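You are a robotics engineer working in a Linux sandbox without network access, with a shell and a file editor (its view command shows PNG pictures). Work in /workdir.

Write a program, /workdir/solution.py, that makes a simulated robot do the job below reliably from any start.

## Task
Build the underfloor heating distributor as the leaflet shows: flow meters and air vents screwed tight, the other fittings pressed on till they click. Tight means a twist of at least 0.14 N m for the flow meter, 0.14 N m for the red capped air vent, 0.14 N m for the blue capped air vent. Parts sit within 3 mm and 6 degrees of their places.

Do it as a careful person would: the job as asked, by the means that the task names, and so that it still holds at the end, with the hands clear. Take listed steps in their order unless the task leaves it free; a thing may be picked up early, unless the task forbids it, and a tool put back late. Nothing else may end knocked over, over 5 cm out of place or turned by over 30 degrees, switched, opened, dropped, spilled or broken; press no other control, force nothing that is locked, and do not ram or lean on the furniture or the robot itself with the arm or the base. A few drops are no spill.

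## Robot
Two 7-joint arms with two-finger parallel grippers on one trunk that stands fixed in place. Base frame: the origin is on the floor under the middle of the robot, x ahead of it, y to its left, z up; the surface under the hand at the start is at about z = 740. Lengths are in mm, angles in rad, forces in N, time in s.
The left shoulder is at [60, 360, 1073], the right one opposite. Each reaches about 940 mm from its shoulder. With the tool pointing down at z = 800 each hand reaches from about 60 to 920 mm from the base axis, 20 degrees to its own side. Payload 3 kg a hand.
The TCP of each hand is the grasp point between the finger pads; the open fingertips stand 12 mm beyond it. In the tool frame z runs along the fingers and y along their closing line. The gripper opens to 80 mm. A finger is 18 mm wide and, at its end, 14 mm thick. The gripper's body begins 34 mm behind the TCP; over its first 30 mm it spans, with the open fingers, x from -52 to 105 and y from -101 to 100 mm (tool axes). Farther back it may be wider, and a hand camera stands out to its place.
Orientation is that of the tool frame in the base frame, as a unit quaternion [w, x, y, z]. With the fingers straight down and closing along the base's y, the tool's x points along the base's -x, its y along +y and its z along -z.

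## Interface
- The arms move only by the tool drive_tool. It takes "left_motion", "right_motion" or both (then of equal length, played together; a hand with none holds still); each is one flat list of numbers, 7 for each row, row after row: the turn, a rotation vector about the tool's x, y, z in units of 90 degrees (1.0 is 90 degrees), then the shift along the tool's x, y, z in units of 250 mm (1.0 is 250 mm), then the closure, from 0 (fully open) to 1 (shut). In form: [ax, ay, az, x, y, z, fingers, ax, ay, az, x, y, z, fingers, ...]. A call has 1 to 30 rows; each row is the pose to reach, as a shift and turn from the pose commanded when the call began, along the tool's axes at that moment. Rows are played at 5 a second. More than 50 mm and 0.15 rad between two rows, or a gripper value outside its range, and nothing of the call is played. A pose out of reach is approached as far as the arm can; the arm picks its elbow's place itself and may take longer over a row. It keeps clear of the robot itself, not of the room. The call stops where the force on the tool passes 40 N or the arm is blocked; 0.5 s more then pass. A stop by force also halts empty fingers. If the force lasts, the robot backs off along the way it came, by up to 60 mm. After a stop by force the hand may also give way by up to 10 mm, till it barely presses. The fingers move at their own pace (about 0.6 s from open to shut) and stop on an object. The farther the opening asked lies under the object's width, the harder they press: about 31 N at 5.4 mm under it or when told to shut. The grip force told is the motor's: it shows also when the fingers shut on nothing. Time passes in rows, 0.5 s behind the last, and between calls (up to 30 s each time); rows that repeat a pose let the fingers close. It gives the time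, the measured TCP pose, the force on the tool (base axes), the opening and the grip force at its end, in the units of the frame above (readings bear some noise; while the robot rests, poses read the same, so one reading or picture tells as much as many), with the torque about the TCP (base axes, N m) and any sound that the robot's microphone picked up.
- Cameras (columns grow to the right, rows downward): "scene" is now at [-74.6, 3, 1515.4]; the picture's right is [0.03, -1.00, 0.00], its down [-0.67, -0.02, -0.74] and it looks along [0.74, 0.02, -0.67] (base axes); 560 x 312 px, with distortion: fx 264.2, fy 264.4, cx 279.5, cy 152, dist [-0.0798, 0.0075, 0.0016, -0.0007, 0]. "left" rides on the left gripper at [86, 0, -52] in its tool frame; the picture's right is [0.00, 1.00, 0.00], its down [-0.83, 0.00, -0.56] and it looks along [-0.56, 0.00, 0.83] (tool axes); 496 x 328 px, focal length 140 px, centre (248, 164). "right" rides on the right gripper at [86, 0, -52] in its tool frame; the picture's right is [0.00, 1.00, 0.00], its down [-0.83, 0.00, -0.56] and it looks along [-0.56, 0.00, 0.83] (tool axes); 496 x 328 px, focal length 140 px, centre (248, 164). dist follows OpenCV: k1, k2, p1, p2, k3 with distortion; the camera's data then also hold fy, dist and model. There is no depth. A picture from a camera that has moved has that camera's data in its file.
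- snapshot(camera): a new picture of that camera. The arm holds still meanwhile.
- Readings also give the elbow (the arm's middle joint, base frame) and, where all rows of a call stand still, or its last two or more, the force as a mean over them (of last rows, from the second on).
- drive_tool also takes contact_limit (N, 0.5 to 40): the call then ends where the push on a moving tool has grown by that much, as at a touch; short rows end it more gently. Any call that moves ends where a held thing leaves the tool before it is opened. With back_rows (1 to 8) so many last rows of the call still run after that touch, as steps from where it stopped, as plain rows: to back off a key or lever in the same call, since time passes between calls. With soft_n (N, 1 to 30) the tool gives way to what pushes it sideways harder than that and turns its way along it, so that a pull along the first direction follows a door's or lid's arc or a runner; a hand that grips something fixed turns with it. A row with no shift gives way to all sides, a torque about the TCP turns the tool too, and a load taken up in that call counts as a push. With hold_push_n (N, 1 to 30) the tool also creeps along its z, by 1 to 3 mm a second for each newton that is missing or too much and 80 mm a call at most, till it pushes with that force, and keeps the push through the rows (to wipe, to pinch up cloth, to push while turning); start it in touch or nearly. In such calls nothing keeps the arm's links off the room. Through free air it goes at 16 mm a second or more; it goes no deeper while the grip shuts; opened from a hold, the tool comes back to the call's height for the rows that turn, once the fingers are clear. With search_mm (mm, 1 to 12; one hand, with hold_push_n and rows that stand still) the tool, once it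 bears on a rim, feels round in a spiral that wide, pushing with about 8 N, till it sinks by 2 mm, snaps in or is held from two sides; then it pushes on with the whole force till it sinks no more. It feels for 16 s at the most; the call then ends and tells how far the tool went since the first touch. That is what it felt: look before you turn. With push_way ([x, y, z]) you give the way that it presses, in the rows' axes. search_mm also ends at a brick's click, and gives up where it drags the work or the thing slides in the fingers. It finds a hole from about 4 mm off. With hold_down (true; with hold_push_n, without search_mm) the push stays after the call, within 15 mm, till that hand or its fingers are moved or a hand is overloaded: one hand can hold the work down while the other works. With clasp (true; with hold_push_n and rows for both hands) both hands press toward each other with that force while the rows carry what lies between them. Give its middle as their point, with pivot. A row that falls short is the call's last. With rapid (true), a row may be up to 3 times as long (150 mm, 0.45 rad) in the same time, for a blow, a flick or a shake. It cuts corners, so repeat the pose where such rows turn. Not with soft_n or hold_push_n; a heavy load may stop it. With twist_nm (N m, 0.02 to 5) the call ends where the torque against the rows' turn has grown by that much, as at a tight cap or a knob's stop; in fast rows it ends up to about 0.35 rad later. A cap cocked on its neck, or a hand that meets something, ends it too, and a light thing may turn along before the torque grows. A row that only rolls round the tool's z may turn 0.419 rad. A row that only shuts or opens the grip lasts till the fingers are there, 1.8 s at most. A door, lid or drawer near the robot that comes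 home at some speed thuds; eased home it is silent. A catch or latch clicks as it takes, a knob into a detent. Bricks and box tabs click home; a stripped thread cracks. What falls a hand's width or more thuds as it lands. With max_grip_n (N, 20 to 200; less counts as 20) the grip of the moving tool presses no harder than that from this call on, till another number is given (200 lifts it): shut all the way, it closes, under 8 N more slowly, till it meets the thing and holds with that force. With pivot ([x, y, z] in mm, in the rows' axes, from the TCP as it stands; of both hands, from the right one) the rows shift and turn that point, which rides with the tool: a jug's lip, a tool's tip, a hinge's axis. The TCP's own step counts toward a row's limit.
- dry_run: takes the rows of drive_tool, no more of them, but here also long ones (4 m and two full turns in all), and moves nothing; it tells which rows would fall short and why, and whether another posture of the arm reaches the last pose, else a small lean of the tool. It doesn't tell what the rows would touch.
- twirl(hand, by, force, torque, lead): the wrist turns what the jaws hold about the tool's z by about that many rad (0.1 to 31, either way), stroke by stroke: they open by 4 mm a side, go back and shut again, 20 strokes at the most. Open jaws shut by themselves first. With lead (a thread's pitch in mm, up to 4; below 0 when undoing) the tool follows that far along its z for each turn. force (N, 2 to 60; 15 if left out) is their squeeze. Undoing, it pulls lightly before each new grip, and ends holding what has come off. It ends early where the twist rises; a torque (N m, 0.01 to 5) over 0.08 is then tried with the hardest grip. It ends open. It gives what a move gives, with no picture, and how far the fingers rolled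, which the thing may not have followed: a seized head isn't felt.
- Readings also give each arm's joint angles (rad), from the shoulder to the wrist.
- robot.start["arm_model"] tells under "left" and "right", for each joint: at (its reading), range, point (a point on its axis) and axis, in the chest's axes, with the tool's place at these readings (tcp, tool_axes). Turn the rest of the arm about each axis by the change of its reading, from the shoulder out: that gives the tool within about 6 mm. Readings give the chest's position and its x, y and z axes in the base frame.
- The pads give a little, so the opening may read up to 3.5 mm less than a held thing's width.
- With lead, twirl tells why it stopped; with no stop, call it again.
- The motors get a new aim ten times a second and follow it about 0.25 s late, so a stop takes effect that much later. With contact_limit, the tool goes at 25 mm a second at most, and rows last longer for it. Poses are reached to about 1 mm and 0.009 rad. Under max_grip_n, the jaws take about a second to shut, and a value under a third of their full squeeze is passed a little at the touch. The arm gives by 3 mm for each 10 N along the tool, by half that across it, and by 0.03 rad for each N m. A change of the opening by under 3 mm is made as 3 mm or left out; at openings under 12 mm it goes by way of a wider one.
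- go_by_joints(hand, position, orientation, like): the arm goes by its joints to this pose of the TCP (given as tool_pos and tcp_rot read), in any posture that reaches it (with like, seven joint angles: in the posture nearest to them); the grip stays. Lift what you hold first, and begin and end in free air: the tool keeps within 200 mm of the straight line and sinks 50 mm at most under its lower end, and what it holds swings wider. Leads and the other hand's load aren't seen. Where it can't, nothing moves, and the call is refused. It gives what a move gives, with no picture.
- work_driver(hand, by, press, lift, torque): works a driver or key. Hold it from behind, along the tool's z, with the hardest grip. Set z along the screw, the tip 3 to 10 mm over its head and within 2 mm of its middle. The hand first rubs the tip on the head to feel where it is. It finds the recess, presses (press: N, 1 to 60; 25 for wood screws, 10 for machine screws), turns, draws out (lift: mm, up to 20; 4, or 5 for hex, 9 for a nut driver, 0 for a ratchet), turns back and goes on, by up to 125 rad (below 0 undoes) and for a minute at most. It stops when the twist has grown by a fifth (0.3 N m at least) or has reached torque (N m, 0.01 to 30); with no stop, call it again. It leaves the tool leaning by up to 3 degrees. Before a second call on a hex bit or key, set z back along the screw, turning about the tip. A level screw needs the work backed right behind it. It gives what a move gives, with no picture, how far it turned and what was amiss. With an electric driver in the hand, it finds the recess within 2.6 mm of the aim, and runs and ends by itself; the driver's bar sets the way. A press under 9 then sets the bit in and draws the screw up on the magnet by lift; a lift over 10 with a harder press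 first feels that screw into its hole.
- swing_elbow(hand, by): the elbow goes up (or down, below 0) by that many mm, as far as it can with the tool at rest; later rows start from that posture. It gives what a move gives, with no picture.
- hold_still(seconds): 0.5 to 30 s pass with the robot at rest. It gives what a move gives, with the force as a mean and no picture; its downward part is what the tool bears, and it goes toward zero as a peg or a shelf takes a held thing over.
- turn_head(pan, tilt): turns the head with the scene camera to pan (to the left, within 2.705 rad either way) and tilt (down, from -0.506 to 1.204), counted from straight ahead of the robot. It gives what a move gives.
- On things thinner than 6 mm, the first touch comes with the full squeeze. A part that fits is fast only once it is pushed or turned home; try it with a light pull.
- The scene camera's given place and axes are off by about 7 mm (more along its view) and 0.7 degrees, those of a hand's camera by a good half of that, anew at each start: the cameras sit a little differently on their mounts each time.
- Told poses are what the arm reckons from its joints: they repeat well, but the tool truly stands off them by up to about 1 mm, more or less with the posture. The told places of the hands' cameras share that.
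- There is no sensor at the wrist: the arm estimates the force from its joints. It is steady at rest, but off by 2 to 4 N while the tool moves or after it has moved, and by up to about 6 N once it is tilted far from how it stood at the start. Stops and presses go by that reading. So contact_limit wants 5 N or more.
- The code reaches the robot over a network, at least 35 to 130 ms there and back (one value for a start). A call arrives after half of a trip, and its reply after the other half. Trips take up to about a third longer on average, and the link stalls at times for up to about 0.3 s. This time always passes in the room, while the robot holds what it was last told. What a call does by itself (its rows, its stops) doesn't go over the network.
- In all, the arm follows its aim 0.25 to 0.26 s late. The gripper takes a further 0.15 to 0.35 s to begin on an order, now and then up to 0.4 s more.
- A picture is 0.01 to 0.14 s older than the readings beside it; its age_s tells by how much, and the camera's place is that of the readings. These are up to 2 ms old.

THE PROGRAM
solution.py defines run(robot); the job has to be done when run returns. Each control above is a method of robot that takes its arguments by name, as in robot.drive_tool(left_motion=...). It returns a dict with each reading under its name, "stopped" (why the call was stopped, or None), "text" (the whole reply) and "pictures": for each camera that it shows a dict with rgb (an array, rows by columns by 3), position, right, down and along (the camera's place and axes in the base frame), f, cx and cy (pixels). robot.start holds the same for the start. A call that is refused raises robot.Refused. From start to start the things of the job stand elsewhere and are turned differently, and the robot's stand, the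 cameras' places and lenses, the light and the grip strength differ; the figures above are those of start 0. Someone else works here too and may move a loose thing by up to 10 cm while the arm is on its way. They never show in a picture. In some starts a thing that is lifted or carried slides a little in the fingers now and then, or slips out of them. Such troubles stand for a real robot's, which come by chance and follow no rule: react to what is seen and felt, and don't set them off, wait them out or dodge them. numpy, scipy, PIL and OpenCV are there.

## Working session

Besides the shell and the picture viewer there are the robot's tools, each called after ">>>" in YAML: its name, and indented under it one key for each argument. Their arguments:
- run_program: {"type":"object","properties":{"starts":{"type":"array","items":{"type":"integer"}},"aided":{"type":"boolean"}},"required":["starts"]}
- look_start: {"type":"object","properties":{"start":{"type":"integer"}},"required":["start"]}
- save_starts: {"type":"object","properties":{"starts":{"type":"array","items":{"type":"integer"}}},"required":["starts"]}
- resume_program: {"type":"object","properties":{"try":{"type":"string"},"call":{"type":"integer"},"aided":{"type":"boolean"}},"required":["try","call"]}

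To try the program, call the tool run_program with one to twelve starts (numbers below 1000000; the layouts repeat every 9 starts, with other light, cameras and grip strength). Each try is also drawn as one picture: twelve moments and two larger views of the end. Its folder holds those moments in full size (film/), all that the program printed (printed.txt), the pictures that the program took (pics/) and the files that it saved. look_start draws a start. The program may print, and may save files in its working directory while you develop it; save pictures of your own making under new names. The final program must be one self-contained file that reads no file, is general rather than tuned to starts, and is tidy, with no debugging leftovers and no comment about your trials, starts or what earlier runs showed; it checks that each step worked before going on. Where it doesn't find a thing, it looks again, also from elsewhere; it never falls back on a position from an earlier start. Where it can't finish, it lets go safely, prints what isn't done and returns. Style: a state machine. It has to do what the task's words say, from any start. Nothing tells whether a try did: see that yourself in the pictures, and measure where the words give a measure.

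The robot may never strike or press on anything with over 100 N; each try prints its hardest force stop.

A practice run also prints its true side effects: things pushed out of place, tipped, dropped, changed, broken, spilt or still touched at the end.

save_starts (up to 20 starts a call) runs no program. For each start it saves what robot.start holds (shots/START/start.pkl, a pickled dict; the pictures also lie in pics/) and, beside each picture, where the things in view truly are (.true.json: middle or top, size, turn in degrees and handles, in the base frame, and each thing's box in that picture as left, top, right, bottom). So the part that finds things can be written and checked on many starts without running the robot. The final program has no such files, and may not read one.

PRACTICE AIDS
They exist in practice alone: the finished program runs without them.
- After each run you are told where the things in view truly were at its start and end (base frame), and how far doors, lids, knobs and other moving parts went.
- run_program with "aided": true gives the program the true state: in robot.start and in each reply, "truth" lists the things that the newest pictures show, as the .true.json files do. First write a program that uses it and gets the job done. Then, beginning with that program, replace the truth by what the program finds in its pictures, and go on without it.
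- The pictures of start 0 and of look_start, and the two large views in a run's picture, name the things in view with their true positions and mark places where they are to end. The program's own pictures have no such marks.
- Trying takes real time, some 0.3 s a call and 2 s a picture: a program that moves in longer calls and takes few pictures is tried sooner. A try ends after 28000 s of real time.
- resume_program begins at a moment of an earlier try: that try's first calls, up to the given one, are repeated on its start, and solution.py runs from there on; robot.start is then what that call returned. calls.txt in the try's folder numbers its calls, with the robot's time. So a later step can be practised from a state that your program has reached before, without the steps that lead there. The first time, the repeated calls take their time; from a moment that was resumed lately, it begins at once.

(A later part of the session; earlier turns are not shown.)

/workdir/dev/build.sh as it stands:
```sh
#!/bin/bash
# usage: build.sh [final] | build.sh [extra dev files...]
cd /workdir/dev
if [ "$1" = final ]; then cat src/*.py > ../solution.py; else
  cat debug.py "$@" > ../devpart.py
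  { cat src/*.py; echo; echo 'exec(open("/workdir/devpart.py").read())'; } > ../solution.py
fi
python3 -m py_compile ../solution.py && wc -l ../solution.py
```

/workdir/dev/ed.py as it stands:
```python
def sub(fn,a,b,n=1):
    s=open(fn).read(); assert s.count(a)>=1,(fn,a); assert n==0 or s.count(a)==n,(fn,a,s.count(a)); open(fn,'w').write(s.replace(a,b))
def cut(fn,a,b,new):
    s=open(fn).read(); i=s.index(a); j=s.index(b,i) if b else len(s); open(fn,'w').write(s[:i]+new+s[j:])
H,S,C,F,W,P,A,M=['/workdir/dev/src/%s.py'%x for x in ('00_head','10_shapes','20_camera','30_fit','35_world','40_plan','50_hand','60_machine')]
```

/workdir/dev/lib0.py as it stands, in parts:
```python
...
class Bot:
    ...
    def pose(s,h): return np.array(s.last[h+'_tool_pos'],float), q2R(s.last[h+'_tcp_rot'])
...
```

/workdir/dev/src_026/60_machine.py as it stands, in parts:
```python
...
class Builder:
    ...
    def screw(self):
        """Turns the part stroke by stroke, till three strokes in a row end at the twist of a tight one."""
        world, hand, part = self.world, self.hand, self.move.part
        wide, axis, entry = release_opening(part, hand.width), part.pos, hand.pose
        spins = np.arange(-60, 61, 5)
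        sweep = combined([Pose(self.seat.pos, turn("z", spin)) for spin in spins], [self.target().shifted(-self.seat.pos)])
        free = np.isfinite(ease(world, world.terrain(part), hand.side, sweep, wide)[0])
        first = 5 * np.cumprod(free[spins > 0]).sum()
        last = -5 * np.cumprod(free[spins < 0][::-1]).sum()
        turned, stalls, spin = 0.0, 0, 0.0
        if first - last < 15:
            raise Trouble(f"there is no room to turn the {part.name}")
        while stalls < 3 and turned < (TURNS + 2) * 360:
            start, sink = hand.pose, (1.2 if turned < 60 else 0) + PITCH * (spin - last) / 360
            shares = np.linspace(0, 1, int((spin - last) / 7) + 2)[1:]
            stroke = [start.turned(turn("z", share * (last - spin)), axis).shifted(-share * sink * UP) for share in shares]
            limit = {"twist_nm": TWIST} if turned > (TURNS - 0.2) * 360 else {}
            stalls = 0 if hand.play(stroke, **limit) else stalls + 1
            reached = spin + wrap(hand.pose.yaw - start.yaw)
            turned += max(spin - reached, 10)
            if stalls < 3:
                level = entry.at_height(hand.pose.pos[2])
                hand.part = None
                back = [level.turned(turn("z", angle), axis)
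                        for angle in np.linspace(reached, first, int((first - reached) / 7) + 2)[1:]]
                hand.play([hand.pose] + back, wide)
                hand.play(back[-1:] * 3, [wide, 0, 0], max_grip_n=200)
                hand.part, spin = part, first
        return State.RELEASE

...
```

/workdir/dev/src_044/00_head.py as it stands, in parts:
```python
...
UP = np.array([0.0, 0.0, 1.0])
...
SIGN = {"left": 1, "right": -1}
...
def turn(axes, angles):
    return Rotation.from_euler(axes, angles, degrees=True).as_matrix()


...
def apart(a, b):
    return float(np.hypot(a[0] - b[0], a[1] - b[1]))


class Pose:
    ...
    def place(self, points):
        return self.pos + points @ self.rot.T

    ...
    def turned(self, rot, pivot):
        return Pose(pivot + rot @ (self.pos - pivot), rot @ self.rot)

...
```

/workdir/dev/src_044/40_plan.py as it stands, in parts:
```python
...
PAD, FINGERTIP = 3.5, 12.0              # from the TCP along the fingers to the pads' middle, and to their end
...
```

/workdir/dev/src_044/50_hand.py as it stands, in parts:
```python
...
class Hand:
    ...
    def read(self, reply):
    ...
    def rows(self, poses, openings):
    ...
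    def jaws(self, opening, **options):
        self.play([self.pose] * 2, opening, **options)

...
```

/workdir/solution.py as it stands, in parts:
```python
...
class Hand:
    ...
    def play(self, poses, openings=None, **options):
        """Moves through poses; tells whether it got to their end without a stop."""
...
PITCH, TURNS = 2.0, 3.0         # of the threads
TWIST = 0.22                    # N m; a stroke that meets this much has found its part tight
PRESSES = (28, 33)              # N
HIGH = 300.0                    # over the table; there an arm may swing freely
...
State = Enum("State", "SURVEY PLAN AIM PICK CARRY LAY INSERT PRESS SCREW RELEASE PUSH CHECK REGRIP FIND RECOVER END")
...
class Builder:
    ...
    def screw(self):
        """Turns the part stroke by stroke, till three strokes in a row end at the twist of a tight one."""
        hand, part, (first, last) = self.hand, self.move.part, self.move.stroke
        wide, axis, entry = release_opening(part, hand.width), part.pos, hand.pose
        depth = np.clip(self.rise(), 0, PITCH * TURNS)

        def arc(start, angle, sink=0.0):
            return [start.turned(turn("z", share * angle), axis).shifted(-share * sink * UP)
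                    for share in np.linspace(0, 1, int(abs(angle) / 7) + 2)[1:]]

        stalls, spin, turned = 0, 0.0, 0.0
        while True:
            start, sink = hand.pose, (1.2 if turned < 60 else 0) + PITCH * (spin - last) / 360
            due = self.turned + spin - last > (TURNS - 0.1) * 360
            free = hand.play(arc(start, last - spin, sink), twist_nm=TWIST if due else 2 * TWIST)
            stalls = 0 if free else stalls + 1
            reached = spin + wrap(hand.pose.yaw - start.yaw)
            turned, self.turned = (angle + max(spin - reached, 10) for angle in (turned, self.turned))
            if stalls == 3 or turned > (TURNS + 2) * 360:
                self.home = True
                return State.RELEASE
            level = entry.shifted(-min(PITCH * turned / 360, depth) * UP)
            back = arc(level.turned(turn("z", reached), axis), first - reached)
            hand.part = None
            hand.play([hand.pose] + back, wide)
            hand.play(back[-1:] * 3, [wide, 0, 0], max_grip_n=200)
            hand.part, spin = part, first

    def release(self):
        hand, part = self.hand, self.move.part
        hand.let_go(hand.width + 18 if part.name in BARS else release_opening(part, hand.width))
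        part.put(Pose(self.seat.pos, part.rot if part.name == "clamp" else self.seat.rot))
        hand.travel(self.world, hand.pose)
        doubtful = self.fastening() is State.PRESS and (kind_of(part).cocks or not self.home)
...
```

```bash
cd /workdir/dev; grep -n "^SPIN_STEP\|SPIN_STEP =" src/*.py; python3 - <<'EOF'
from ed import *
sub(M,'''TWIST = 0.22                    # N m; a stroke that meets this much has found its part tight
''','''TWIST = 0.22                    # N m; a stroke that meets this much has brought its part to the seat
NIP = 30.0                      # degrees; the last stroke, in which the pads slip round the tight part
''')
sub(M,'''        """Turns the part stroke by stroke, till three strokes in a row end at the twist of a tight one."""
''','''        """Turns the part till three strokes in a row stall, then tightens it with all that the grip can give."""
''')
sub(M,'''        while True:
            start, sink = hand.pose, (1.2 if turned < 60 else 0)''','''        while stalls < 3 and turned < (TURNS + 2) * 360:
            start, sink = hand.pose, (1.2 if turned < 60 else 0)''')
sub(M,'''            if stalls == 3 or turned > (TURNS + 2) * 360:
                self.home = True
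                return State.RELEASE
''','')
sub(M,'''            hand.part, spin = part, first

''','''            hand.part, spin = part, first
        nip = arc(hand.pose, -NIP)
        hand.play(nip + nip[-1:] * 2)
        self.home = True
        return State.RELEASE

''')
EOF
./build.sh final; diff solution_044.py ../solution.py
```

```text
src/40_plan.py:7:SPIN_STEP = 15
2004 ../solution.py
1457c1457,1458
< TWIST = 0.22                    # N m; a stroke that meets this much has found its part tight
---
> TWIST = 0.22                    # N m; a stroke that meets this much has brought its part to the seat
> NIP = 30.0                      # degrees; the last stroke, in which the pads slip round the tight part
1892c1893
<         """Turns the part stroke by stroke, till three strokes in a row end at the twist of a tight one."""
---
>         """Turns the part till three strokes in a row stall, then tightens it with all that the grip can give."""
1902c1903
<         while True:
---
>         while stalls < 3 and turned < (TURNS + 2) * 360:
1909,1911d1909
<             if stalls == 3 or turned > (TURNS + 2) * 360:
<                 self.home = True
<                 return State.RELEASE
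1917a1916,1919
>         nip = arc(hand.pose, -NIP)
>         hand.play(nip + nip[-1:] * 2)
>         self.home = True
>         return State.RELEASE
```

>>> run_program:
  starts: [130,131,132,133,134,135,136,137,138,139]

```text
start 130: the program ran to its end; ended at 1523 s after 654 calls; force stops 0; side effects: none; picture: runs/049_start130/film.png
truly, at the start (base frame, mm): red banded manifold bar middle [930.0, 258.0, 778.0], turned -90.0 degrees; blue banded manifold bar middle [930.0, -267.0, 778.0], turned -90.0 degrees; bar clamp middle [693.0, 241.0, 747.0], turned -122.0 degrees; bar clamp middle [655.0, 434.0, 747.0], turned -52.0 degrees; bar clamp middle [579.0, -348.0, 747.0], turned -97.0 degrees; bar clamp middle [748.0, -493.0, 747.0], turned -92.0 degrees; flow meter middle [774.0, 130.0, 769.0], turned -94.0 degrees; flow meter middle [799.0, 226.0, 769.0], turned -103.0 degrees; flow meter middle [836.0, 350.0, 769.0], turned -71.0 degrees; valve actuator middle [775.0, -258.0, 765.0], turned -103.0 degrees; valve actuator middle [839.0, -257.0, 765.0], turned -92.0 degrees; valve actuator middle [860.0, -363.0, 765.0], turned -75.0 degrees; red capped air vent middle [718.0, 168.0, 764.0], turned -60.0 degrees; blue capped air vent middle [753.0, -177.0, 764.0], turned -114.0 degrees; red dial thermometer middle [705.0, 305.0, 751.0], turned -86.0 degrees; blue dial thermometer middle [698.0, -322.0, 751.0], turned -120.0 degrees
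truly, at the end (base frame, mm): red banded manifold bar middle [806.0, -1.0, 820.0], turned -90.0 degrees; blue banded manifold bar middle [710.0, -3.0, 792.0], turned -90.0 degrees; bar clamp middle [806.0, 63.0, 848.0], turned -90.0 degrees; bar clamp middle [710.0, 63.0, 820.0], turned -90.0 degrees; bar clamp middle [806.0, -113.0, 848.0], turned -90.0 degrees; bar clamp middle [710.0, -113.0, 820.0], turned -90.0 degrees; flow meter middle [806.0, -73.0, 870.0], turned -99.0 degrees; flow meter middle [806.0, -25.0, 870.0], turned -86.0 degrees; flow meter middle [806.0, 23.0, 870.0], turned -75.0 degrees; valve actuator middle [710.0, -74.0, 838.0], turned -111.0 degrees; valve actuator middle [710.0, -26.0, 838.0], turned -89.0 degrees; valve actuator middle [710.0, 22.0, 838.0], turned -126.0 degrees; red capped air vent middle [805.0, -155.0, 865.0], turned -67.0 degrees; blue capped air vent middle [710.0, -156.0, 837.0], turned -123.0 degrees; red dial thermometer middle [806.0, 101.0, 851.0], turned -117.0 degrees; blue dial thermometer middle [710.0, 100.0, 823.0], turned -94.0 degrees
The distributor is built.

start 131: the program ran to its end; ended at 1447 s after 627 calls; force stops 0; side effects: none; picture: runs/049_start131/film.png
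truly, at the start (base frame, mm): red banded manifold bar middle [930.0, 259.0, 778.0], turned -90.0 degrees; blue banded manifold bar middle [930.0, -266.0, 778.0], turned -90.0 degrees; bar clamp middle [742.0, 325.0, 747.0], turned -109.0 degrees; bar clamp middle [566.0, 419.0, 747.0], turned -61.0 degrees; bar clamp middle [783.0, -399.0, 747.0], turned -89.0 degrees; bar clamp middle [701.0, -395.0, 747.0], turned -80.0 degrees; flow meter middle [789.0, 253.0, 769.0], turned -107.0 degrees; flow meter middle [730.0, 264.0, 769.0], turned -115.0 degrees; flow meter middle [844.0, 387.0, 769.0], turned -98.0 degrees; valve actuator middle [825.0, -208.0, 765.0], turned -83.0 degrees; valve actuator middle [856.0, -295.0, 765.0], turned -77.0 degrees; valve actuator middle [849.0, -357.0, 765.0], turned -98.0 degrees; red capped air vent middle [770.0, 170.0, 764.0], turned -123.0 degrees; blue capped air vent middle [702.0, -276.0, 764.0], turned -104.0 degrees; red dial thermometer middle [824.0, 323.0, 751.0], turned -114.0 degrees; blue dial thermometer middle [639.0, -331.0, 751.0], turned -110.0 degrees
truly, at the end (base frame, mm): red banded manifold bar middle [806.0, -1.0, 820.0], turned -90.0 degrees; blue banded manifold bar middle [710.0, -1.0, 792.0], turned -90.0 degrees; bar clamp middle [710.0, 63.0, 820.0], turned -90.0 degrees; bar clamp middle [806.0, 63.0, 848.0], turned -90.0 degrees; bar clamp middle [806.0, -113.0, 848.0], turned -90.0 degrees; bar clamp middle [710.0, -113.0, 820.0], turned -90.0 degrees; flow meter middle [806.0, -24.0, 870.0], turned -101.0 degrees; flow meter middle [806.0, -72.0, 870.0], turned -115.0 degrees; flow meter middle [806.0, 24.0, 870.0], turned -90.0 degrees; valve actuator middle [710.0, -72.0, 838.0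], turned -106.0 degrees; valve actuator middle [710.0, -24.0, 838.0], turned -77.0 degrees; valve actuator middle [710.0, 24.0, 838.0], turned -126.0 degrees; red capped air vent middle [806.0, -154.0, 865.0], turned -119.0 degrees; blue capped air vent middle [710.0, -154.0, 837.0], turned -93.0 degrees; red dial thermometer middle [806.0, 102.0, 851.0], turned -148.0 degrees; blue dial thermometer middle [710.0, 102.0, 823.0], turned -78.0 degrees
The distributor is built.

start 132: the program ran to its end; ended at 1487 s after 637 calls; force stops 0; side effects: none; picture: runs/049_start132/film.png
truly, at the start (base frame, mm): red banded manifold bar middle [930.0, 258.0, 778.0], turned -90.0 degrees; blue banded manifold bar middle [930.0, -267.0, 778.0], turned -90.0 degrees; bar clamp middle [764.0, 291.0, 747.0], turned -62.0 degrees; bar clamp middle [582.0, 432.0, 747.0], turned -127.0 degrees; bar clamp middle [580.0, -295.0, 747.0], turned -69.0 degrees; bar clamp middle [578.0, -406.0, 747.0], turned -124.0 degrees; flow meter middle [767.0, 219.0, 769.0], turned -110.0 degrees; flow meter middle [858.0, 240.0, 769.0], turned -117.0 degrees; flow meter middle [834.0, 345.0, 769.0], turned -95.0 degrees; valve actuator middle [845.0, -200.0, 765.0], turned -102.0 degrees; valve actuator middle [851.0, -265.0, 765.0], turned -65.0 degrees; valve actuator middle [845.0, -428.0, 765.0], turned -97.0 degrees; red capped air vent middle [638.0, 108.0, 764.0], turned -112.0 degrees; blue capped air vent middle [686.0, -231.0, 764.0], turned -82.0 degrees; red dial thermometer middle [683.0, 310.0, 751.0], turned -118.0 degrees; blue dial thermometer middle [801.0, -346.0, 751.0], turned -85.0 degrees
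truly, at the end (base frame, mm): red banded manifold bar middle [806.0, -1.0, 820.0], turned -90.0 degrees; blue banded manifold bar middle [710.0, -1.0, 792.0], turned -90.0 degrees; bar clamp middle [710.0, 63.0, 820.0], turned -90.0 degrees; bar clamp middle [806.0, 63.0, 848.0], turned -90.0 degrees; bar clamp middle [806.0, -113.0, 848.0], turned -90.0 degrees; bar clamp middle [710.0, -113.0, 820.0], turned -90.0 degrees; flow meter middle [806.0, -24.0, 870.0], turned -105.0 degrees; flow meter middle [806.0, -72.0, 870.0], turned -114.0 degrees; flow meter middle [806.0, 24.0, 870.0], turned -96.0 degrees; valve actuator middle [710.0, -72.0, 838.0], turned -107.0 degrees; valve actuator middle [710.0, -24.0, 838.0], turned -62.0 degrees; valve actuator middle [710.0, 24.0, 838.0], turned -166.0 degrees; red capped air vent middle [806.0, -154.0, 865.0], turned -111.0 degrees; blue capped air vent middle [710.0, -154.0, 837.0], turned -81.0 degrees; red dial thermometer middle [806.0, 102.0, 851.0], turned -149.0 degrees; blue dial thermometer middle [710.0, 102.0, 823.0], turned -59.0 degrees
CARRY: the actuator slipped out of the fingers
The distributor is built.

start 133: the program ran to its end; ended at 1448 s after 607 calls; force stops 0; side effects: none; picture: runs/049_start133/film.png
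truly, at the start (base frame, mm): red banded manifold bar middle [930.0, 258.0, 778.0], turned -90.0 degrees; blue banded manifold bar middle [930.0, -267.0, 778.0], turned -90.0 degrees; bar clamp middle [678.0, 255.0, 747.0], turned -105.0 degrees; bar clamp middle [561.0, 316.0, 747.0], turned -100.0 degrees; bar clamp middle [664.0, -356.0, 747.0], turned -87.0 degrees; bar clamp middle [692.0, -464.0, 747.0], turned -107.0 degrees; flow meter middle [785.0, 197.0, 769.0], turned -87.0 degrees; flow meter middle [839.0, 266.0, 769.0], turned -88.0 degrees; flow meter middle [837.0, 429.0, 769.0], turned -113.0 degrees; valve actuator middle [832.0, -167.0, 765.0], turned -94.0 degrees; valve actuator middle [732.0, -240.0, 765.0], turned -126.0 degrees; valve actuator middle [844.0, -259.0, 765.0], turned -117.0 degrees; red capped air vent middle [726.0, 188.0, 764.0], turned -122.0 degrees; blue capped air vent middle [662.0, -228.0, 764.0], turned -115.0 degrees; red dial thermometer middle [781.0, 316.0, 751.0], turned -105.0 degrees; blue dial thermometer middle [777.0, -330.0, 751.0], turned -106.0 degrees
truly, at the end (base frame, mm): red banded manifold bar middle [806.0, -1.0, 820.0], turned -90.0 degrees; blue banded manifold bar middle [710.0, -2.0, 792.0], turned -90.0 degrees; bar clamp middle [806.0, 63.0, 848.0], turned -90.0 degrees; bar clamp middle [710.0, 63.0, 820.0], turned -90.0 degrees; bar clamp middle [806.0, -113.0, 848.0], turned -90.0 degrees; bar clamp middle [710.0, -113.0, 820.0], turned -90.0 degrees; flow meter middle [806.0, -25.0, 870.0], turned -61.0 degrees; flow meter middle [806.0, -73.0, 870.0], turned -90.0 degrees; flow meter middle [806.0, 23.0, 870.0], turned -110.0 degrees; valve actuator middle [710.0, -25.0, 838.0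], turned -113.0 degrees; valve actuator middle [710.0, -73.0, 838.0], turned -121.0 degrees; valve actuator middle [710.0, 23.0, 838.0], turned -120.0 degrees; red capped air vent middle [805.0, -155.0, 865.0], turned -115.0 degrees; blue capped air vent middle [710.0, -155.0, 837.0], turned -106.0 degrees; red dial thermometer middle [807.0, 101.0, 851.0], turned -148.0 degrees; blue dial thermometer middle [710.0, 101.0, 823.0], turned -73.0 degrees
The distributor is built.

start 134: the program ran to its end; ended at 1482 s after 648 calls; force stops 0; side effects: none; picture: runs/049_start134/film.png
truly, at the start (base frame, mm): red banded manifold bar middle [930.0, 258.0, 778.0], turned -90.0 degrees; blue banded manifold bar middle [930.0, -267.0, 778.0], turned -90.0 degrees; bar clamp middle [569.0, 224.0, 747.0], turned -102.0 degrees; bar clamp middle [818.0, 460.0, 747.0], turned -93.0 degrees; bar clamp middle [568.0, -323.0, 747.0], turned -70.0 degrees; bar clamp middle [653.0, -423.0, 747.0], turned -96.0 degrees; flow meter middle [818.0, 161.0, 769.0], turned -94.0 degrees; flow meter middle [835.0, 232.0, 769.0], turned -86.0 degrees; flow meter middle [847.0, 401.0, 769.0], turned -98.0 degrees; valve actuator middle [787.0, -183.0, 765.0], turned -91.0 degrees; valve actuator middle [815.0, -255.0, 765.0], turned -72.0 degrees; valve actuator middle [837.0, -432.0, 765.0], turned -69.0 degrees; red capped air vent middle [734.0, 199.0, 764.0], turned -97.0 degrees; blue capped air vent middle [693.0, -244.0, 764.0], turned -90.0 degrees; red dial thermometer middle [854.0, 288.0, 751.0], turned -61.0 degrees; blue dial thermometer middle [772.0, -330.0, 751.0], turned -102.0 degrees
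truly, at the end (base frame, mm): red banded manifold bar middle [806.0, -2.0, 820.0], turned -90.0 degrees; blue banded manifold bar middle [710.0, -3.0, 792.0], turned -90.0 degrees; bar clamp middle [710.0, 63.0, 820.0], turned -90.0 degrees; bar clamp middle [806.0, 63.0, 848.0], turned -90.0 degrees; bar clamp middle [806.0, -113.0, 848.0], turned -90.0 degrees; bar clamp middle [710.0, -113.0, 820.0], turned -90.0 degrees; flow meter middle [806.0, -26.0, 870.0], turned -90.0 degrees; flow meter middle [806.0, -74.0, 870.0], turned -81.0 degrees; flow meter middle [806.0, 22.0, 870.0], turned -104.0 degrees; valve actuator middle [710.0, -26.0, 838.0], turned -91.0 degrees; valve actuator middle [710.0, -74.0, 838.0], turned -79.0 degrees; valve actuator middle [710.0, 22.0, 838.0], turned -91.0 degrees; red capped air vent middle [806.0, -156.0, 865.0], turned -134.0 degrees; blue capped air vent middle [710.0, -156.0, 837.0], turned -78.0 degrees; red dial thermometer middle [806.0, 100.0, 851.0], turned -92.0 degrees; blue dial thermometer middle [710.0, 100.0, 823.0], turned -73.0 degrees
PICK: the clamp has been moved
The distributor is built.

start 135: the program ran to its end; ended at 1456 s after 637 calls; force stops 0; side effects: none; picture: runs/049_start135/film.png
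truly, at the start (base frame, mm): red banded manifold bar middle [930.0, 259.0, 778.0], turned -90.0 degrees; blue banded manifold bar middle [930.0, -266.0, 778.0], turned -90.0 degrees; bar clamp middle [566.0, 288.0, 747.0], turned -123.0 degrees; bar clamp middle [606.0, 342.0, 747.0], turned -94.0 degrees; bar clamp middle [598.0, -376.0, 747.0], turned -52.0 degrees; bar clamp middle [744.0, -387.0, 747.0], turned -95.0 degrees; flow meter middle [729.0, 215.0, 769.0], turned -76.0 degrees; flow meter middle [835.0, 234.0, 769.0], turned -120.0 degrees; flow meter middle [856.0, 338.0, 769.0], turned -126.0 degrees; valve actuator middle [847.0, -238.0, 765.0], turned -81.0 degrees; valve actuator middle [747.0, -205.0, 765.0], turned -112.0 degrees; valve actuator middle [857.0, -347.0, 765.0], turned -60.0 degrees; red capped air vent middle [764.0, 161.0, 764.0], turned -65.0 degrees; blue capped air vent middle [833.0, -166.0, 764.0], turned -117.0 degrees; red dial thermometer middle [729.0, 292.0, 751.0], turned -97.0 degrees; blue dial thermometer middle [735.0, -289.0, 751.0], turned -63.0 degrees
truly, at the end (base frame, mm): red banded manifold bar middle [806.0, -2.0, 820.0], turned -90.0 degrees; blue banded manifold bar middle [710.0, -2.0, 792.0], turned -90.0 degrees; bar clamp middle [710.0, 63.0, 820.0], turned -90.0 degrees; bar clamp middle [806.0, 63.0, 848.0], turned -90.0 degrees; bar clamp middle [806.0, -113.0, 848.0], turned -90.0 degrees; bar clamp middle [710.0, -113.0, 820.0], turned -90.0 degrees; flow meter middle [806.0, -26.0, 870.0], turned -71.0 degrees; flow meter middle [806.0, -74.0, 870.0], turned -120.0 degrees; flow meter middle [806.0, 22.0, 870.0], turned -120.0 degrees; valve actuator middle [710.0, -26.0, 838.0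], turned -75.0 degrees; valve actuator middle [710.0, -74.0, 838.0], turned -136.0 degrees; valve actuator middle [710.0, 22.0, 838.0], turned -104.0 degrees; red capped air vent middle [806.0, -156.0, 865.0], turned -58.0 degrees; blue capped air vent middle [711.0, -156.0, 837.0], turned -123.0 degrees; red dial thermometer middle [806.0, 100.0, 851.0], turned -127.0 degrees; blue dial thermometer middle [709.0, 100.0, 823.0], turned -27.0 degrees
The distributor is built.

start 136: the program ran to its end; ended at 1397 s after 599 calls; force stops 0; side effects: none; picture: runs/049_start136/film.png
truly, at the start (base frame, mm): red banded manifold bar middle [930.0, 258.0, 778.0], turned -90.0 degrees; blue banded manifold bar middle [930.0, -267.0, 778.0], turned -90.0 degrees; bar clamp middle [681.0, 322.0, 747.0], turned -118.0 degrees; bar clamp middle [687.0, 383.0, 747.0], turned -119.0 degrees; bar clamp middle [598.0, -257.0, 747.0], turned -86.0 degrees; bar clamp middle [596.0, -377.0, 747.0], turned -115.0 degrees; flow meter middle [724.0, 259.0, 769.0], turned -112.0 degrees; flow meter middle [860.0, 299.0, 769.0], turned -88.0 degrees; flow meter middle [841.0, 362.0, 769.0], turned -109.0 degrees; valve actuator middle [754.0, -202.0, 765.0], turned -108.0 degrees; valve actuator middle [839.0, -314.0, 765.0], turned -112.0 degrees; valve actuator middle [843.0, -381.0, 765.0], turned -66.0 degrees; red capped air vent middle [841.0, 179.0, 764.0], turned -54.0 degrees; blue capped air vent middle [676.0, -242.0, 764.0], turned -112.0 degrees; red dial thermometer middle [759.0, 330.0, 751.0], turned -90.0 degrees; blue dial thermometer middle [664.0, -300.0, 751.0], turned -83.0 degrees
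truly, at the end (base frame, mm): red banded manifold bar middle [806.0, -1.0, 820.0], turned -90.0 degrees; blue banded manifold bar middle [710.0, -1.0, 792.0], turned -90.0 degrees; bar clamp middle [806.0, 63.0, 848.0], turned -90.0 degrees; bar clamp middle [710.0, 63.0, 820.0], turned -89.0 degrees; bar clamp middle [710.0, -113.0, 820.0], turned -90.0 degrees; bar clamp middle [806.0, -113.0, 848.0], turned -90.0 degrees; flow meter middle [806.0, -25.0, 870.0], turned -119.0 degrees; flow meter middle [806.0, -73.0, 870.0], turned -90.0 degrees; flow meter middle [806.0, 23.0, 870.0], turned -106.0 degrees; valve actuator middle [710.0, -72.0, 838.0], turned -134.0 degrees; valve actuator middle [710.0, -24.0, 838.0], turned -107.0 degrees; valve actuator middle [710.0, 24.0, 838.0], turned -111.0 degrees; red capped air vent middle [806.0, -155.0, 865.0], turned -48.0 degrees; blue capped air vent middle [710.0, -154.0, 837.0], turned -102.0 degrees; red dial thermometer middle [806.0, 101.0, 851.0], turned -123.0 degrees; blue dial thermometer middle [710.0, 102.0, 823.0], turned -53.0 degrees
The distributor is built.

start 137: the program ran to its end; ended at 1536 s after 649 calls; force stops 0; side effects: none; picture: runs/049_start137/film.png
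truly, at the start (base frame, mm): red banded manifold bar middle [930.0, 259.0, 778.0], turned -90.0 degrees; blue banded manifold bar middle [930.0, -266.0, 778.0], turned -90.0 degrees; bar clamp middle [560.0, 254.0, 747.0], turned -105.0 degrees; bar clamp middle [564.0, 329.0, 747.0], turned -60.0 degrees; bar clamp middle [689.0, -292.0, 747.0], turned -74.0 degrees; bar clamp middle [631.0, -473.0, 747.0], turned -113.0 degrees; flow meter middle [835.0, 139.0, 769.0], turned -78.0 degrees; flow meter middle [849.0, 244.0, 769.0], turned -121.0 degrees; flow meter middle [848.0, 378.0, 769.0], turned -58.0 degrees; valve actuator middle [828.0, -186.0, 765.0], turned -123.0 degrees; valve actuator middle [738.0, -198.0, 765.0], turned -87.0 degrees; valve actuator middle [858.0, -429.0, 765.0], turned -69.0 degrees; red capped air vent middle [755.0, 198.0, 764.0], turned -126.0 degrees; blue capped air vent middle [650.0, -233.0, 764.0], turned -88.0 degrees; red dial thermometer middle [800.0, 320.0, 751.0], turned -81.0 degrees; blue dial thermometer middle [795.0, -262.0, 751.0], turned -126.0 degrees
truly, at the end (base frame, mm): red banded manifold bar middle [806.0, -2.0, 820.0], turned -90.0 degrees; blue banded manifold bar middle [710.0, -2.0, 792.0], turned -90.0 degrees; bar clamp middle [806.0, 63.0, 848.0], turned -90.0 degrees; bar clamp middle [710.0, 63.0, 820.0], turned -90.0 degrees; bar clamp middle [710.0, -113.0, 820.0], turned -90.0 degrees; bar clamp middle [806.0, -113.0, 848.0], turned -90.0 degrees; flow meter middle [806.0, -25.0, 870.0], turned -60.0 degrees; flow meter middle [806.0, -73.0, 870.0], turned -123.0 degrees; flow meter middle [806.0, 23.0, 870.0], turned -66.0 degrees; valve actuator middle [710.0, -26.0, 838.0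], turned -131.0 degrees; valve actuator middle [710.0, -74.0, 838.0], turned -108.0 degrees; valve actuator middle [710.0, 22.0, 838.0], turned -110.0 degrees; red capped air vent middle [806.0, -155.0, 865.0], turned -169.0 degrees; blue capped air vent middle [710.0, -156.0, 837.0], turned -89.0 degrees; red dial thermometer middle [806.0, 101.0, 851.0], turned -108.0 degrees; blue dial thermometer middle [710.0, 100.0, 823.0], turned -108.0 degrees
CARRY: the flow meter slipped out of the fingers
CARRY: the blue vent slipped out of the fingers
The distributor is built.

start 138: the program ran to its end; ended at 1610 s after 691 calls; force stops 0; side effects: none; picture: runs/049_start138/film.png
truly, at the start (base frame, mm): red banded manifold bar middle [930.0, 358.0, 778.0], turned -90.0 degrees; blue banded manifold bar middle [930.0, -167.0, 778.0], turned -90.0 degrees; bar clamp middle [603.0, 346.0, 747.0], turned -96.0 degrees; bar clamp middle [620.0, 509.0, 747.0], turned -128.0 degrees; bar clamp middle [670.0, -271.0, 747.0], turned -117.0 degrees; bar clamp middle [586.0, -233.0, 747.0], turned -111.0 degrees; flow meter middle [779.0, 283.0, 769.0], turned -128.0 degrees; flow meter middle [859.0, 424.0, 769.0], turned -93.0 degrees; flow meter middle [857.0, 493.0, 769.0], turned -92.0 degrees; valve actuator middle [824.0, -140.0, 765.0], turned -105.0 degrees; valve actuator middle [764.0, -112.0, 765.0], turned -85.0 degrees; valve actuator middle [833.0, -207.0, 765.0], turned -116.0 degrees; red capped air vent middle [822.0, 215.0, 764.0], turned -112.0 degrees; blue capped air vent middle [692.0, -182.0, 764.0], turned -65.0 degrees; red dial thermometer middle [700.0, 392.0, 751.0], turned -84.0 degrees; blue dial thermometer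 middle [758.0, -223.0, 751.0], turned -123.0 degrees
truly, at the end (base frame, mm): red banded manifold bar middle [806.0, 99.0, 820.0], turned -90.0 degrees; blue banded manifold bar middle [710.0, 98.0, 792.0], turned -90.0 degrees; bar clamp middle [710.0, 163.0, 820.0], turned -90.0 degrees; bar clamp middle [806.0, 163.0, 848.0], turned -90.0 degrees; bar clamp middle [806.0, -13.0, 848.0], turned 90.0 degrees; bar clamp middle [710.0, -13.0, 820.0], turned -90.0 degrees; flow meter middle [806.0, 28.0, 870.0], turned -166.0 degrees; flow meter middle [806.0, 76.0, 870.0], turned -96.0 degrees; flow meter middle [806.0, 124.0, 870.0], turned -84.0 degrees; valve actuator middle [710.0, 74.0, 838.0], turned -104.0 degrees; valve actuator middle [710.0, 122.0, 838.0], turned -116.0 degrees; valve actuator middle [710.0, 26.0, 838.0], turned -121.0 degrees; red capped air vent middle [806.0, -54.0, 865.0], turned -112.0 degrees; blue capped air vent middle [709.0, -56.0, 837.0], turned -58.0 degrees; red dial thermometer middle [806.0, 202.0, 851.0], turned -118.0 degrees; blue dial thermometer middle [710.0, 200.0, 823.0], turned -92.0 degrees
PICK: the blue bar does not lie flat and deep between the pads
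PICK: the fingers met something on their way to the blue bar
PICK: the fingers met something on their way to the blue bar
The distributor is built.

start 139: the program ran to its end; ended at 1464 s after 626 calls; force stops 1, the hardest at 40 N; side effects: none; picture: runs/049_start139/film.png
truly, at the start (base frame, mm): red banded manifold bar middle [930.0, 258.0, 778.0], turned -90.0 degrees; blue banded manifold bar middle [930.0, -267.0, 778.0], turned -90.0 degrees; bar clamp middle [693.0, 241.0, 747.0], turned -122.0 degrees; bar clamp middle [655.0, 434.0, 747.0], turned -52.0 degrees; bar clamp middle [579.0, -348.0, 747.0], turned -97.0 degrees; bar clamp middle [748.0, -493.0, 747.0], turned -92.0 degrees; flow meter middle [774.0, 130.0, 769.0], turned -94.0 degrees; flow meter middle [799.0, 226.0, 769.0], turned -103.0 degrees; flow meter middle [836.0, 350.0, 769.0], turned -71.0 degrees; valve actuator middle [775.0, -258.0, 765.0], turned -103.0 degrees; valve actuator middle [839.0, -257.0, 765.0], turned -92.0 degrees; valve actuator middle [860.0, -363.0, 765.0], turned -75.0 degrees; red capped air vent middle [718.0, 168.0, 764.0], turned -60.0 degrees; blue capped air vent middle [753.0, -177.0, 764.0], turned -114.0 degrees; red dial thermometer middle [705.0, 305.0, 751.0], turned -86.0 degrees; blue dial thermometer middle [698.0, -322.0, 751.0], turned -120.0 degrees
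truly, at the end (base frame, mm): red banded manifold bar middle [806.0, -3.0, 820.0], turned -90.0 degrees; blue banded manifold bar middle [710.0, -2.0, 792.0], turned -90.0 degrees; bar clamp middle [806.0, 63.0, 848.0], turned -90.0 degrees; bar clamp middle [710.0, 63.0, 820.0], turned -90.0 degrees; bar clamp middle [806.0, -113.0, 848.0], turned -90.0 degrees; bar clamp middle [710.0, -113.0, 820.0], turned -90.0 degrees; flow meter middle [806.0, -74.0, 870.0], turned -77.0 degrees; flow meter middle [806.0, -26.0, 870.0], turned -82.0 degrees; flow meter middle [806.0, 22.0, 870.0], turned -75.0 degrees; valve actuator middle [710.0, -73.0, 838.0], turned -111.0 degrees; valve actuator middle [710.0, -25.0, 838.0], turned -98.0 degrees; valve actuator middle [710.0, 23.0, 838.0], turned -126.0 degrees; red capped air vent middle [806.0, -156.0, 865.0], turned -65.0 degrees; blue capped air vent middle [709.0, -155.0, 837.0], turned -118.0 degrees; red dial thermometer middle [806.0, 100.0, 851.0], turned -112.0 degrees; blue dial thermometer middle [710.0, 101.0, 823.0], turned -94.0 degrees
The distributor is built.
```

```bash
cd /workdir; cp solution.py dev/solution_049.py; cp -r dev/src dev/src_049
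python3 - <<'EOF'
from PIL import Image, ImageDraw
import glob
print(sorted(glob.glob('runs/049_start130/film/*')))
im=Image.open('runs/049_start130/film.png'); print(im.size)
for f in sorted(glob.glob('runs/049_start130/film/*')): print(f, Image.open(f).size)
EOF
ls runs/049_start130/pics | tail -8; tail -30 runs/049_start130/calls.txt
```

```text
['runs/049_start130/film/00_0s.png', 'runs/049_start130/film/01_41s.png', 'runs/049_start130/film/02_117s.png', 'runs/049_start130/film/03_172s.png', 'runs/049_start130/film/04_248s.png', 'runs/049_start130/film/05_352s.png', 'runs/049_start130/film/06_547s.png', 'runs/049_start130/film/07_756s.png', 'runs/049_start130/film/08_936s.png', 'runs/049_start130/film/09_1101s.png', 'runs/049_start130/film/10_1359s.png', 'runs/049_start130/film/11_1523s.png']
(1280, 1000)
runs/049_start130/film/00_0s.png (640, 400)
runs/049_start130/film/01_41s.png (640, 400)
runs/049_start130/film/02_117s.png (640, 400)
runs/049_start130/film/03_172s.png (640, 400)
runs/049_start130/film/04_248s.png (640, 400)
runs/049_start130/film/05_352s.png (640, 400)
runs/049_start130/film/06_547s.png (640, 400)
runs/049_start130/film/07_756s.png (640, 400)
runs/049_start130/film/08_936s.png (640, 400)
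runs/049_start130/film/09_1101s.png (640, 400)
runs/049_start130/film/10_1359s.png (640, 400)
runs/049_start130/film/11_1523s.png (640, 400)
700_left.json
700_left.png
702_left.json
702_left.png
704_left.json
704_left.png
712_left.json
712_left.png
625 1467.5 s drive_tool
626 1467.5 s snapshot
627 1471.2 s drive_tool
628 1471.2 s snapshot
629 1475.2 s drive_tool
630 1475.2 s snapshot
631 1477.1 s drive_tool
632 1482.3 s drive_tool
633 1486.3 s drive_tool
634 1490.1 s drive_tool
635 1491.3 s drive_tool
636 1492.7 s drive_tool
637 1492.7 s snapshot
638 1493.0 s dry_run
639 1495.2 s drive_tool
640 1495.2 s snapshot
641 1496.8 s drive_tool
642 1496.9 s snapshot
643 1499.9 s drive_tool
644 1499.9 s snapshot
645 1503.7 s drive_tool
646 1503.8 s snapshot
647 1505.7 s drive_tool
648 1509.2 s drive_tool
649 1513.1 s drive_tool
650 1516.5 s drive_tool
651 1518.3 s drive_tool
652 1519.7 s drive_tool
653 1519.8 s snapshot
654 1523.2 s drive_tool
```

View /workdir/runs/049_start138/film.png

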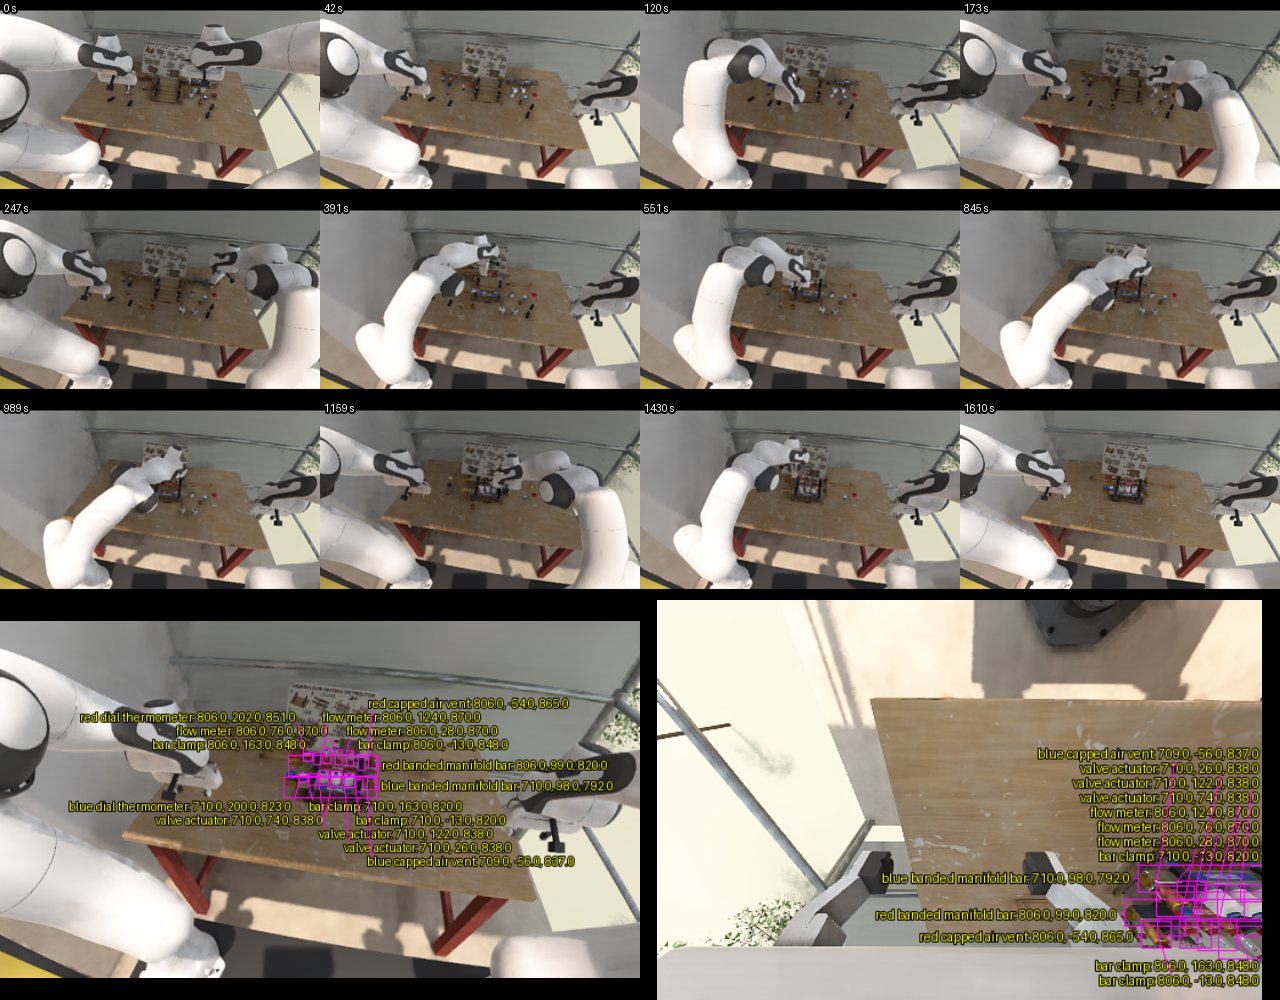

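```bash
cd /workdir; python3 - <<'EOF'
from PIL import Image, ImageDraw
import glob
W,H=496,328
sheet=Image.new('RGB',(W*4,H*3))
for k,s in enumerate(range(130,140)):
    f=sorted(glob.glob('runs/049_start%d/pics/*.png'%s))[-1]
    im=Image.open(f).convert('RGB').resize((W,H)); ImageDraw.Draw(im).text((5,5),'%d %s'%(s,f.split('/')[-1]),fill='yellow')
    sheet.paste(im,(k%4*W,k//4*H))
sheet.save('v/wheels049.png')
EOF
python3 - <<'EOF'
import re
for s in (130,137):
    L=[l.split() for l in open('/workdir/runs/049_start%d/calls.txt'%s)]
    run=0; out=[]
    for l in L:
        if l[3]=='drive_tool': run+=1
        else:
            if run>25: out.append((int(l[0]),run))
            run=0
    print(s,out)
EOF
sed -n 290,306p runs/049_start130/calls.txt; cat runs/049_start130/pics/712_left.json | head -30; ls runs/049_start130/pics | grep -c true
```

```text
130 [(247, 42), (312, 54), (388, 66), (499, 52), (559, 50)]
137 [(244, 42), (299, 45), (371, 42), (491, 42), (560, 46)]
290 669.2 s drive_tool
291 672.9 s drive_tool
292 676.7 s drive_tool
293 678.2 s drive_tool
294 679.1 s drive_tool
295 680.4 s drive_tool
296 681.8 s drive_tool
297 685.6 s drive_tool
298 689.9 s drive_tool
299 691.5 s drive_tool
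300 692.4 s drive_tool
301 693.5 s drive_tool
302 695.1 s drive_tool
303 696.0 s drive_tool
304 697.4 s drive_tool
305 698.9 s drive_tool
306 699.8 s drive_tool
{"position": [649.0, 209.1, 914.6], "right": [0.708, 0.7063, 0.0016], "down": [0.5833, -0.5859, 0.5626], "along": [0.3982, -0.3973, -0.8267], "f": 140.1, "cx": 248.0, "cy": 164.0, "age_s": 0.115}0
```

View /workdir/v/wheels049.png

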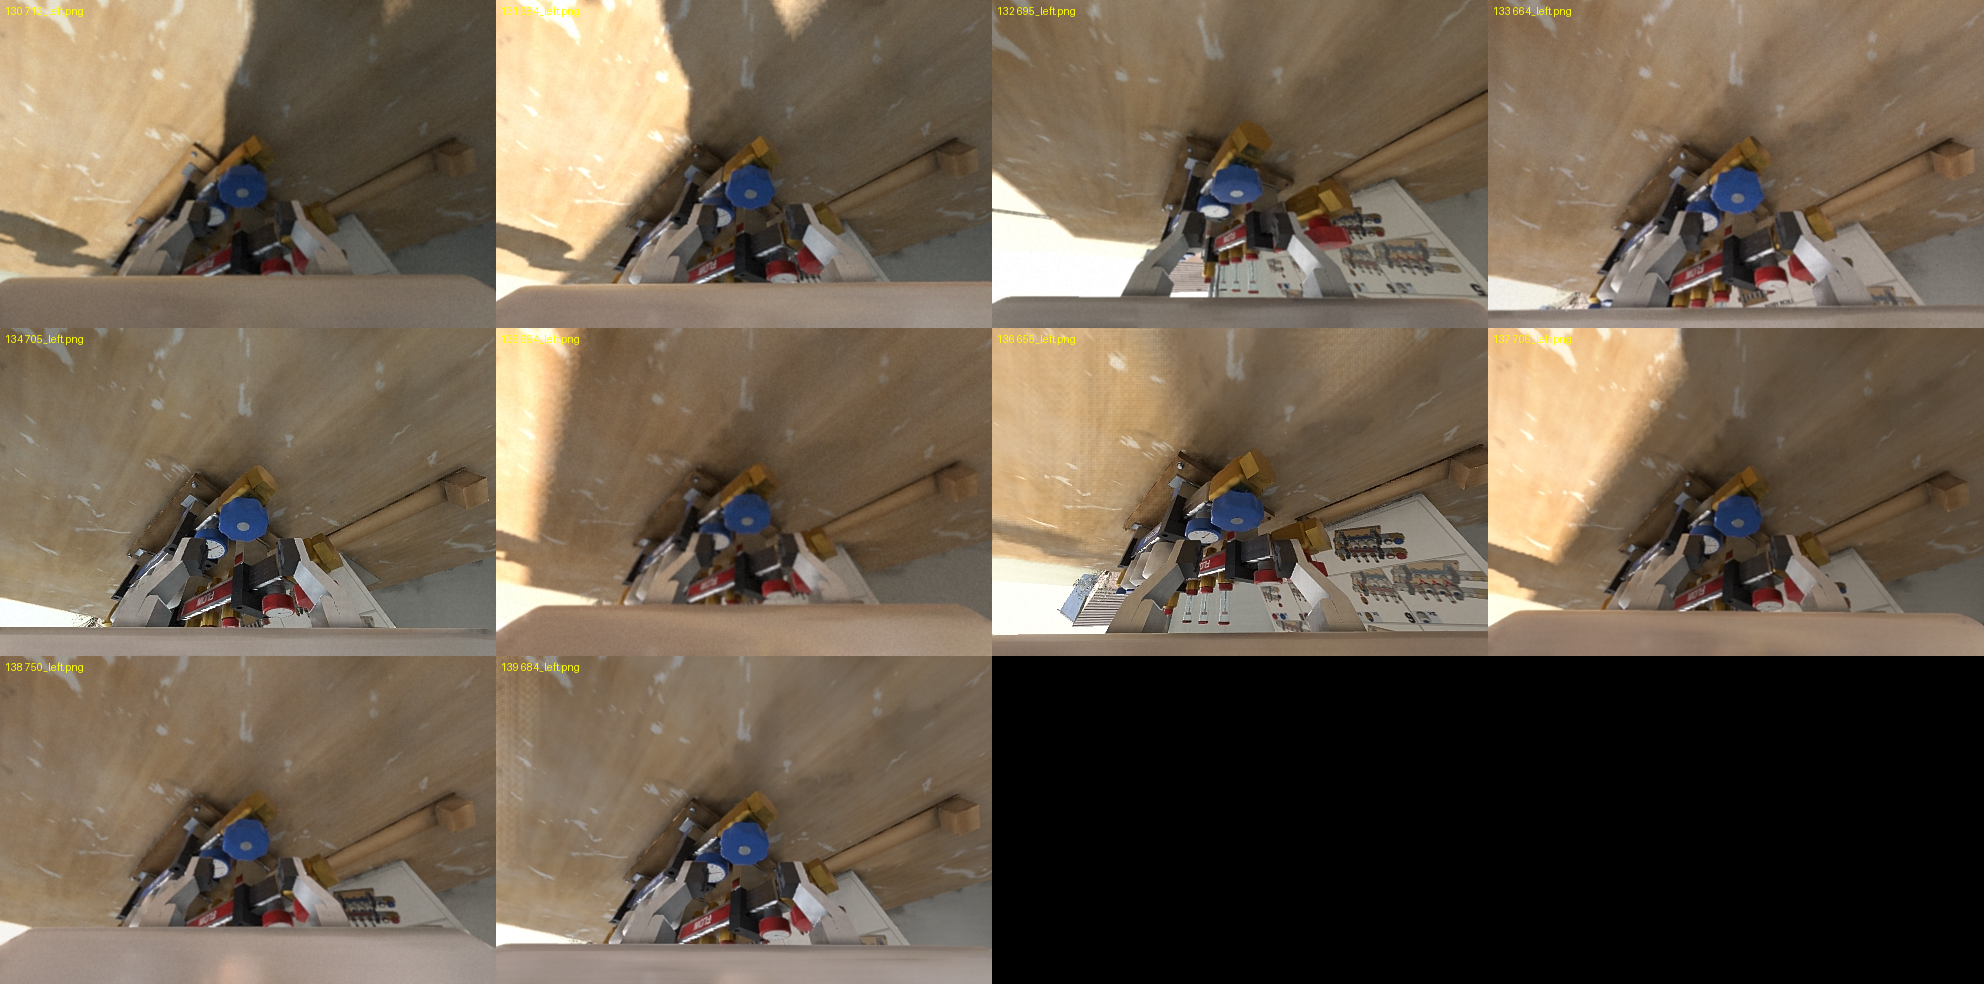

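```bash
cd /workdir; python3 - <<'EOF'
from PIL import Image, ImageDraw
import glob
W,H=496,328
sheet=Image.new('RGB',(W*4,H*3))
for k,s in enumerate(range(130,140)):
    f=sorted(glob.glob('runs/049_start%d/pics/*.png'%s))[-5]
    im=Image.open(f).convert('RGB').crop((124,100,372,264)).resize((W,H),Image.LANCZOS); ImageDraw.Draw(im).text((5,5),'%d %s'%(s,f.split('/')[-1]),fill='yellow')
    sheet.paste(im,(k%4*W,k//4*H))
sheet.save('v/wheels049r.png')
EOF
cd dev; cat > tq4.py <<'EOF'

def run(robot):
    side = min(SIGN, key=lambda s: robot.start[s + '_opening'])
    hand = Hand(robot, side); wide = hand.asked = hand.opening
    axis = hand.pose.place(PAD * UP); start = hand.pose
    def at(a): return start.turned(turn('z', a), axis)
    def yaw():
        pic = robot.snapshot(camera=side)
        return [(t['name'], t['yaw']) for t in pic.get('truth', []) if apart(t['centre'], axis) < 10]
    def go(a, b, o):
        poses = [at(x) for x in np.linspace(a, b, int(abs(b - a) / 7) + 2)[1:]]
        r = robot.drive_tool(**hand.rows(poses + poses[-1:] * 2, [o] * (len(poses) + 2))); hand.asked = o; hand.read(r)
        return r
    print('as left', yaw())
    for grip in (20, 200):
        t0 = go(0, 25, wide)
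        hand.jaws(0, max_grip_n=grip); hand.jaws(0)
        r = go(25, 0, 0)
        hand.jaws(wide)
        print('grip', r[side + '_finger_force'], 'opening', r[side + '_opening'], 'Tz', r[side + '_ft_torque'][2], r['stopped'], yaw(), 'crack' in r['text'])
EOF
./build.sh tq4.py
```

```text
2006 ../solution.py
```

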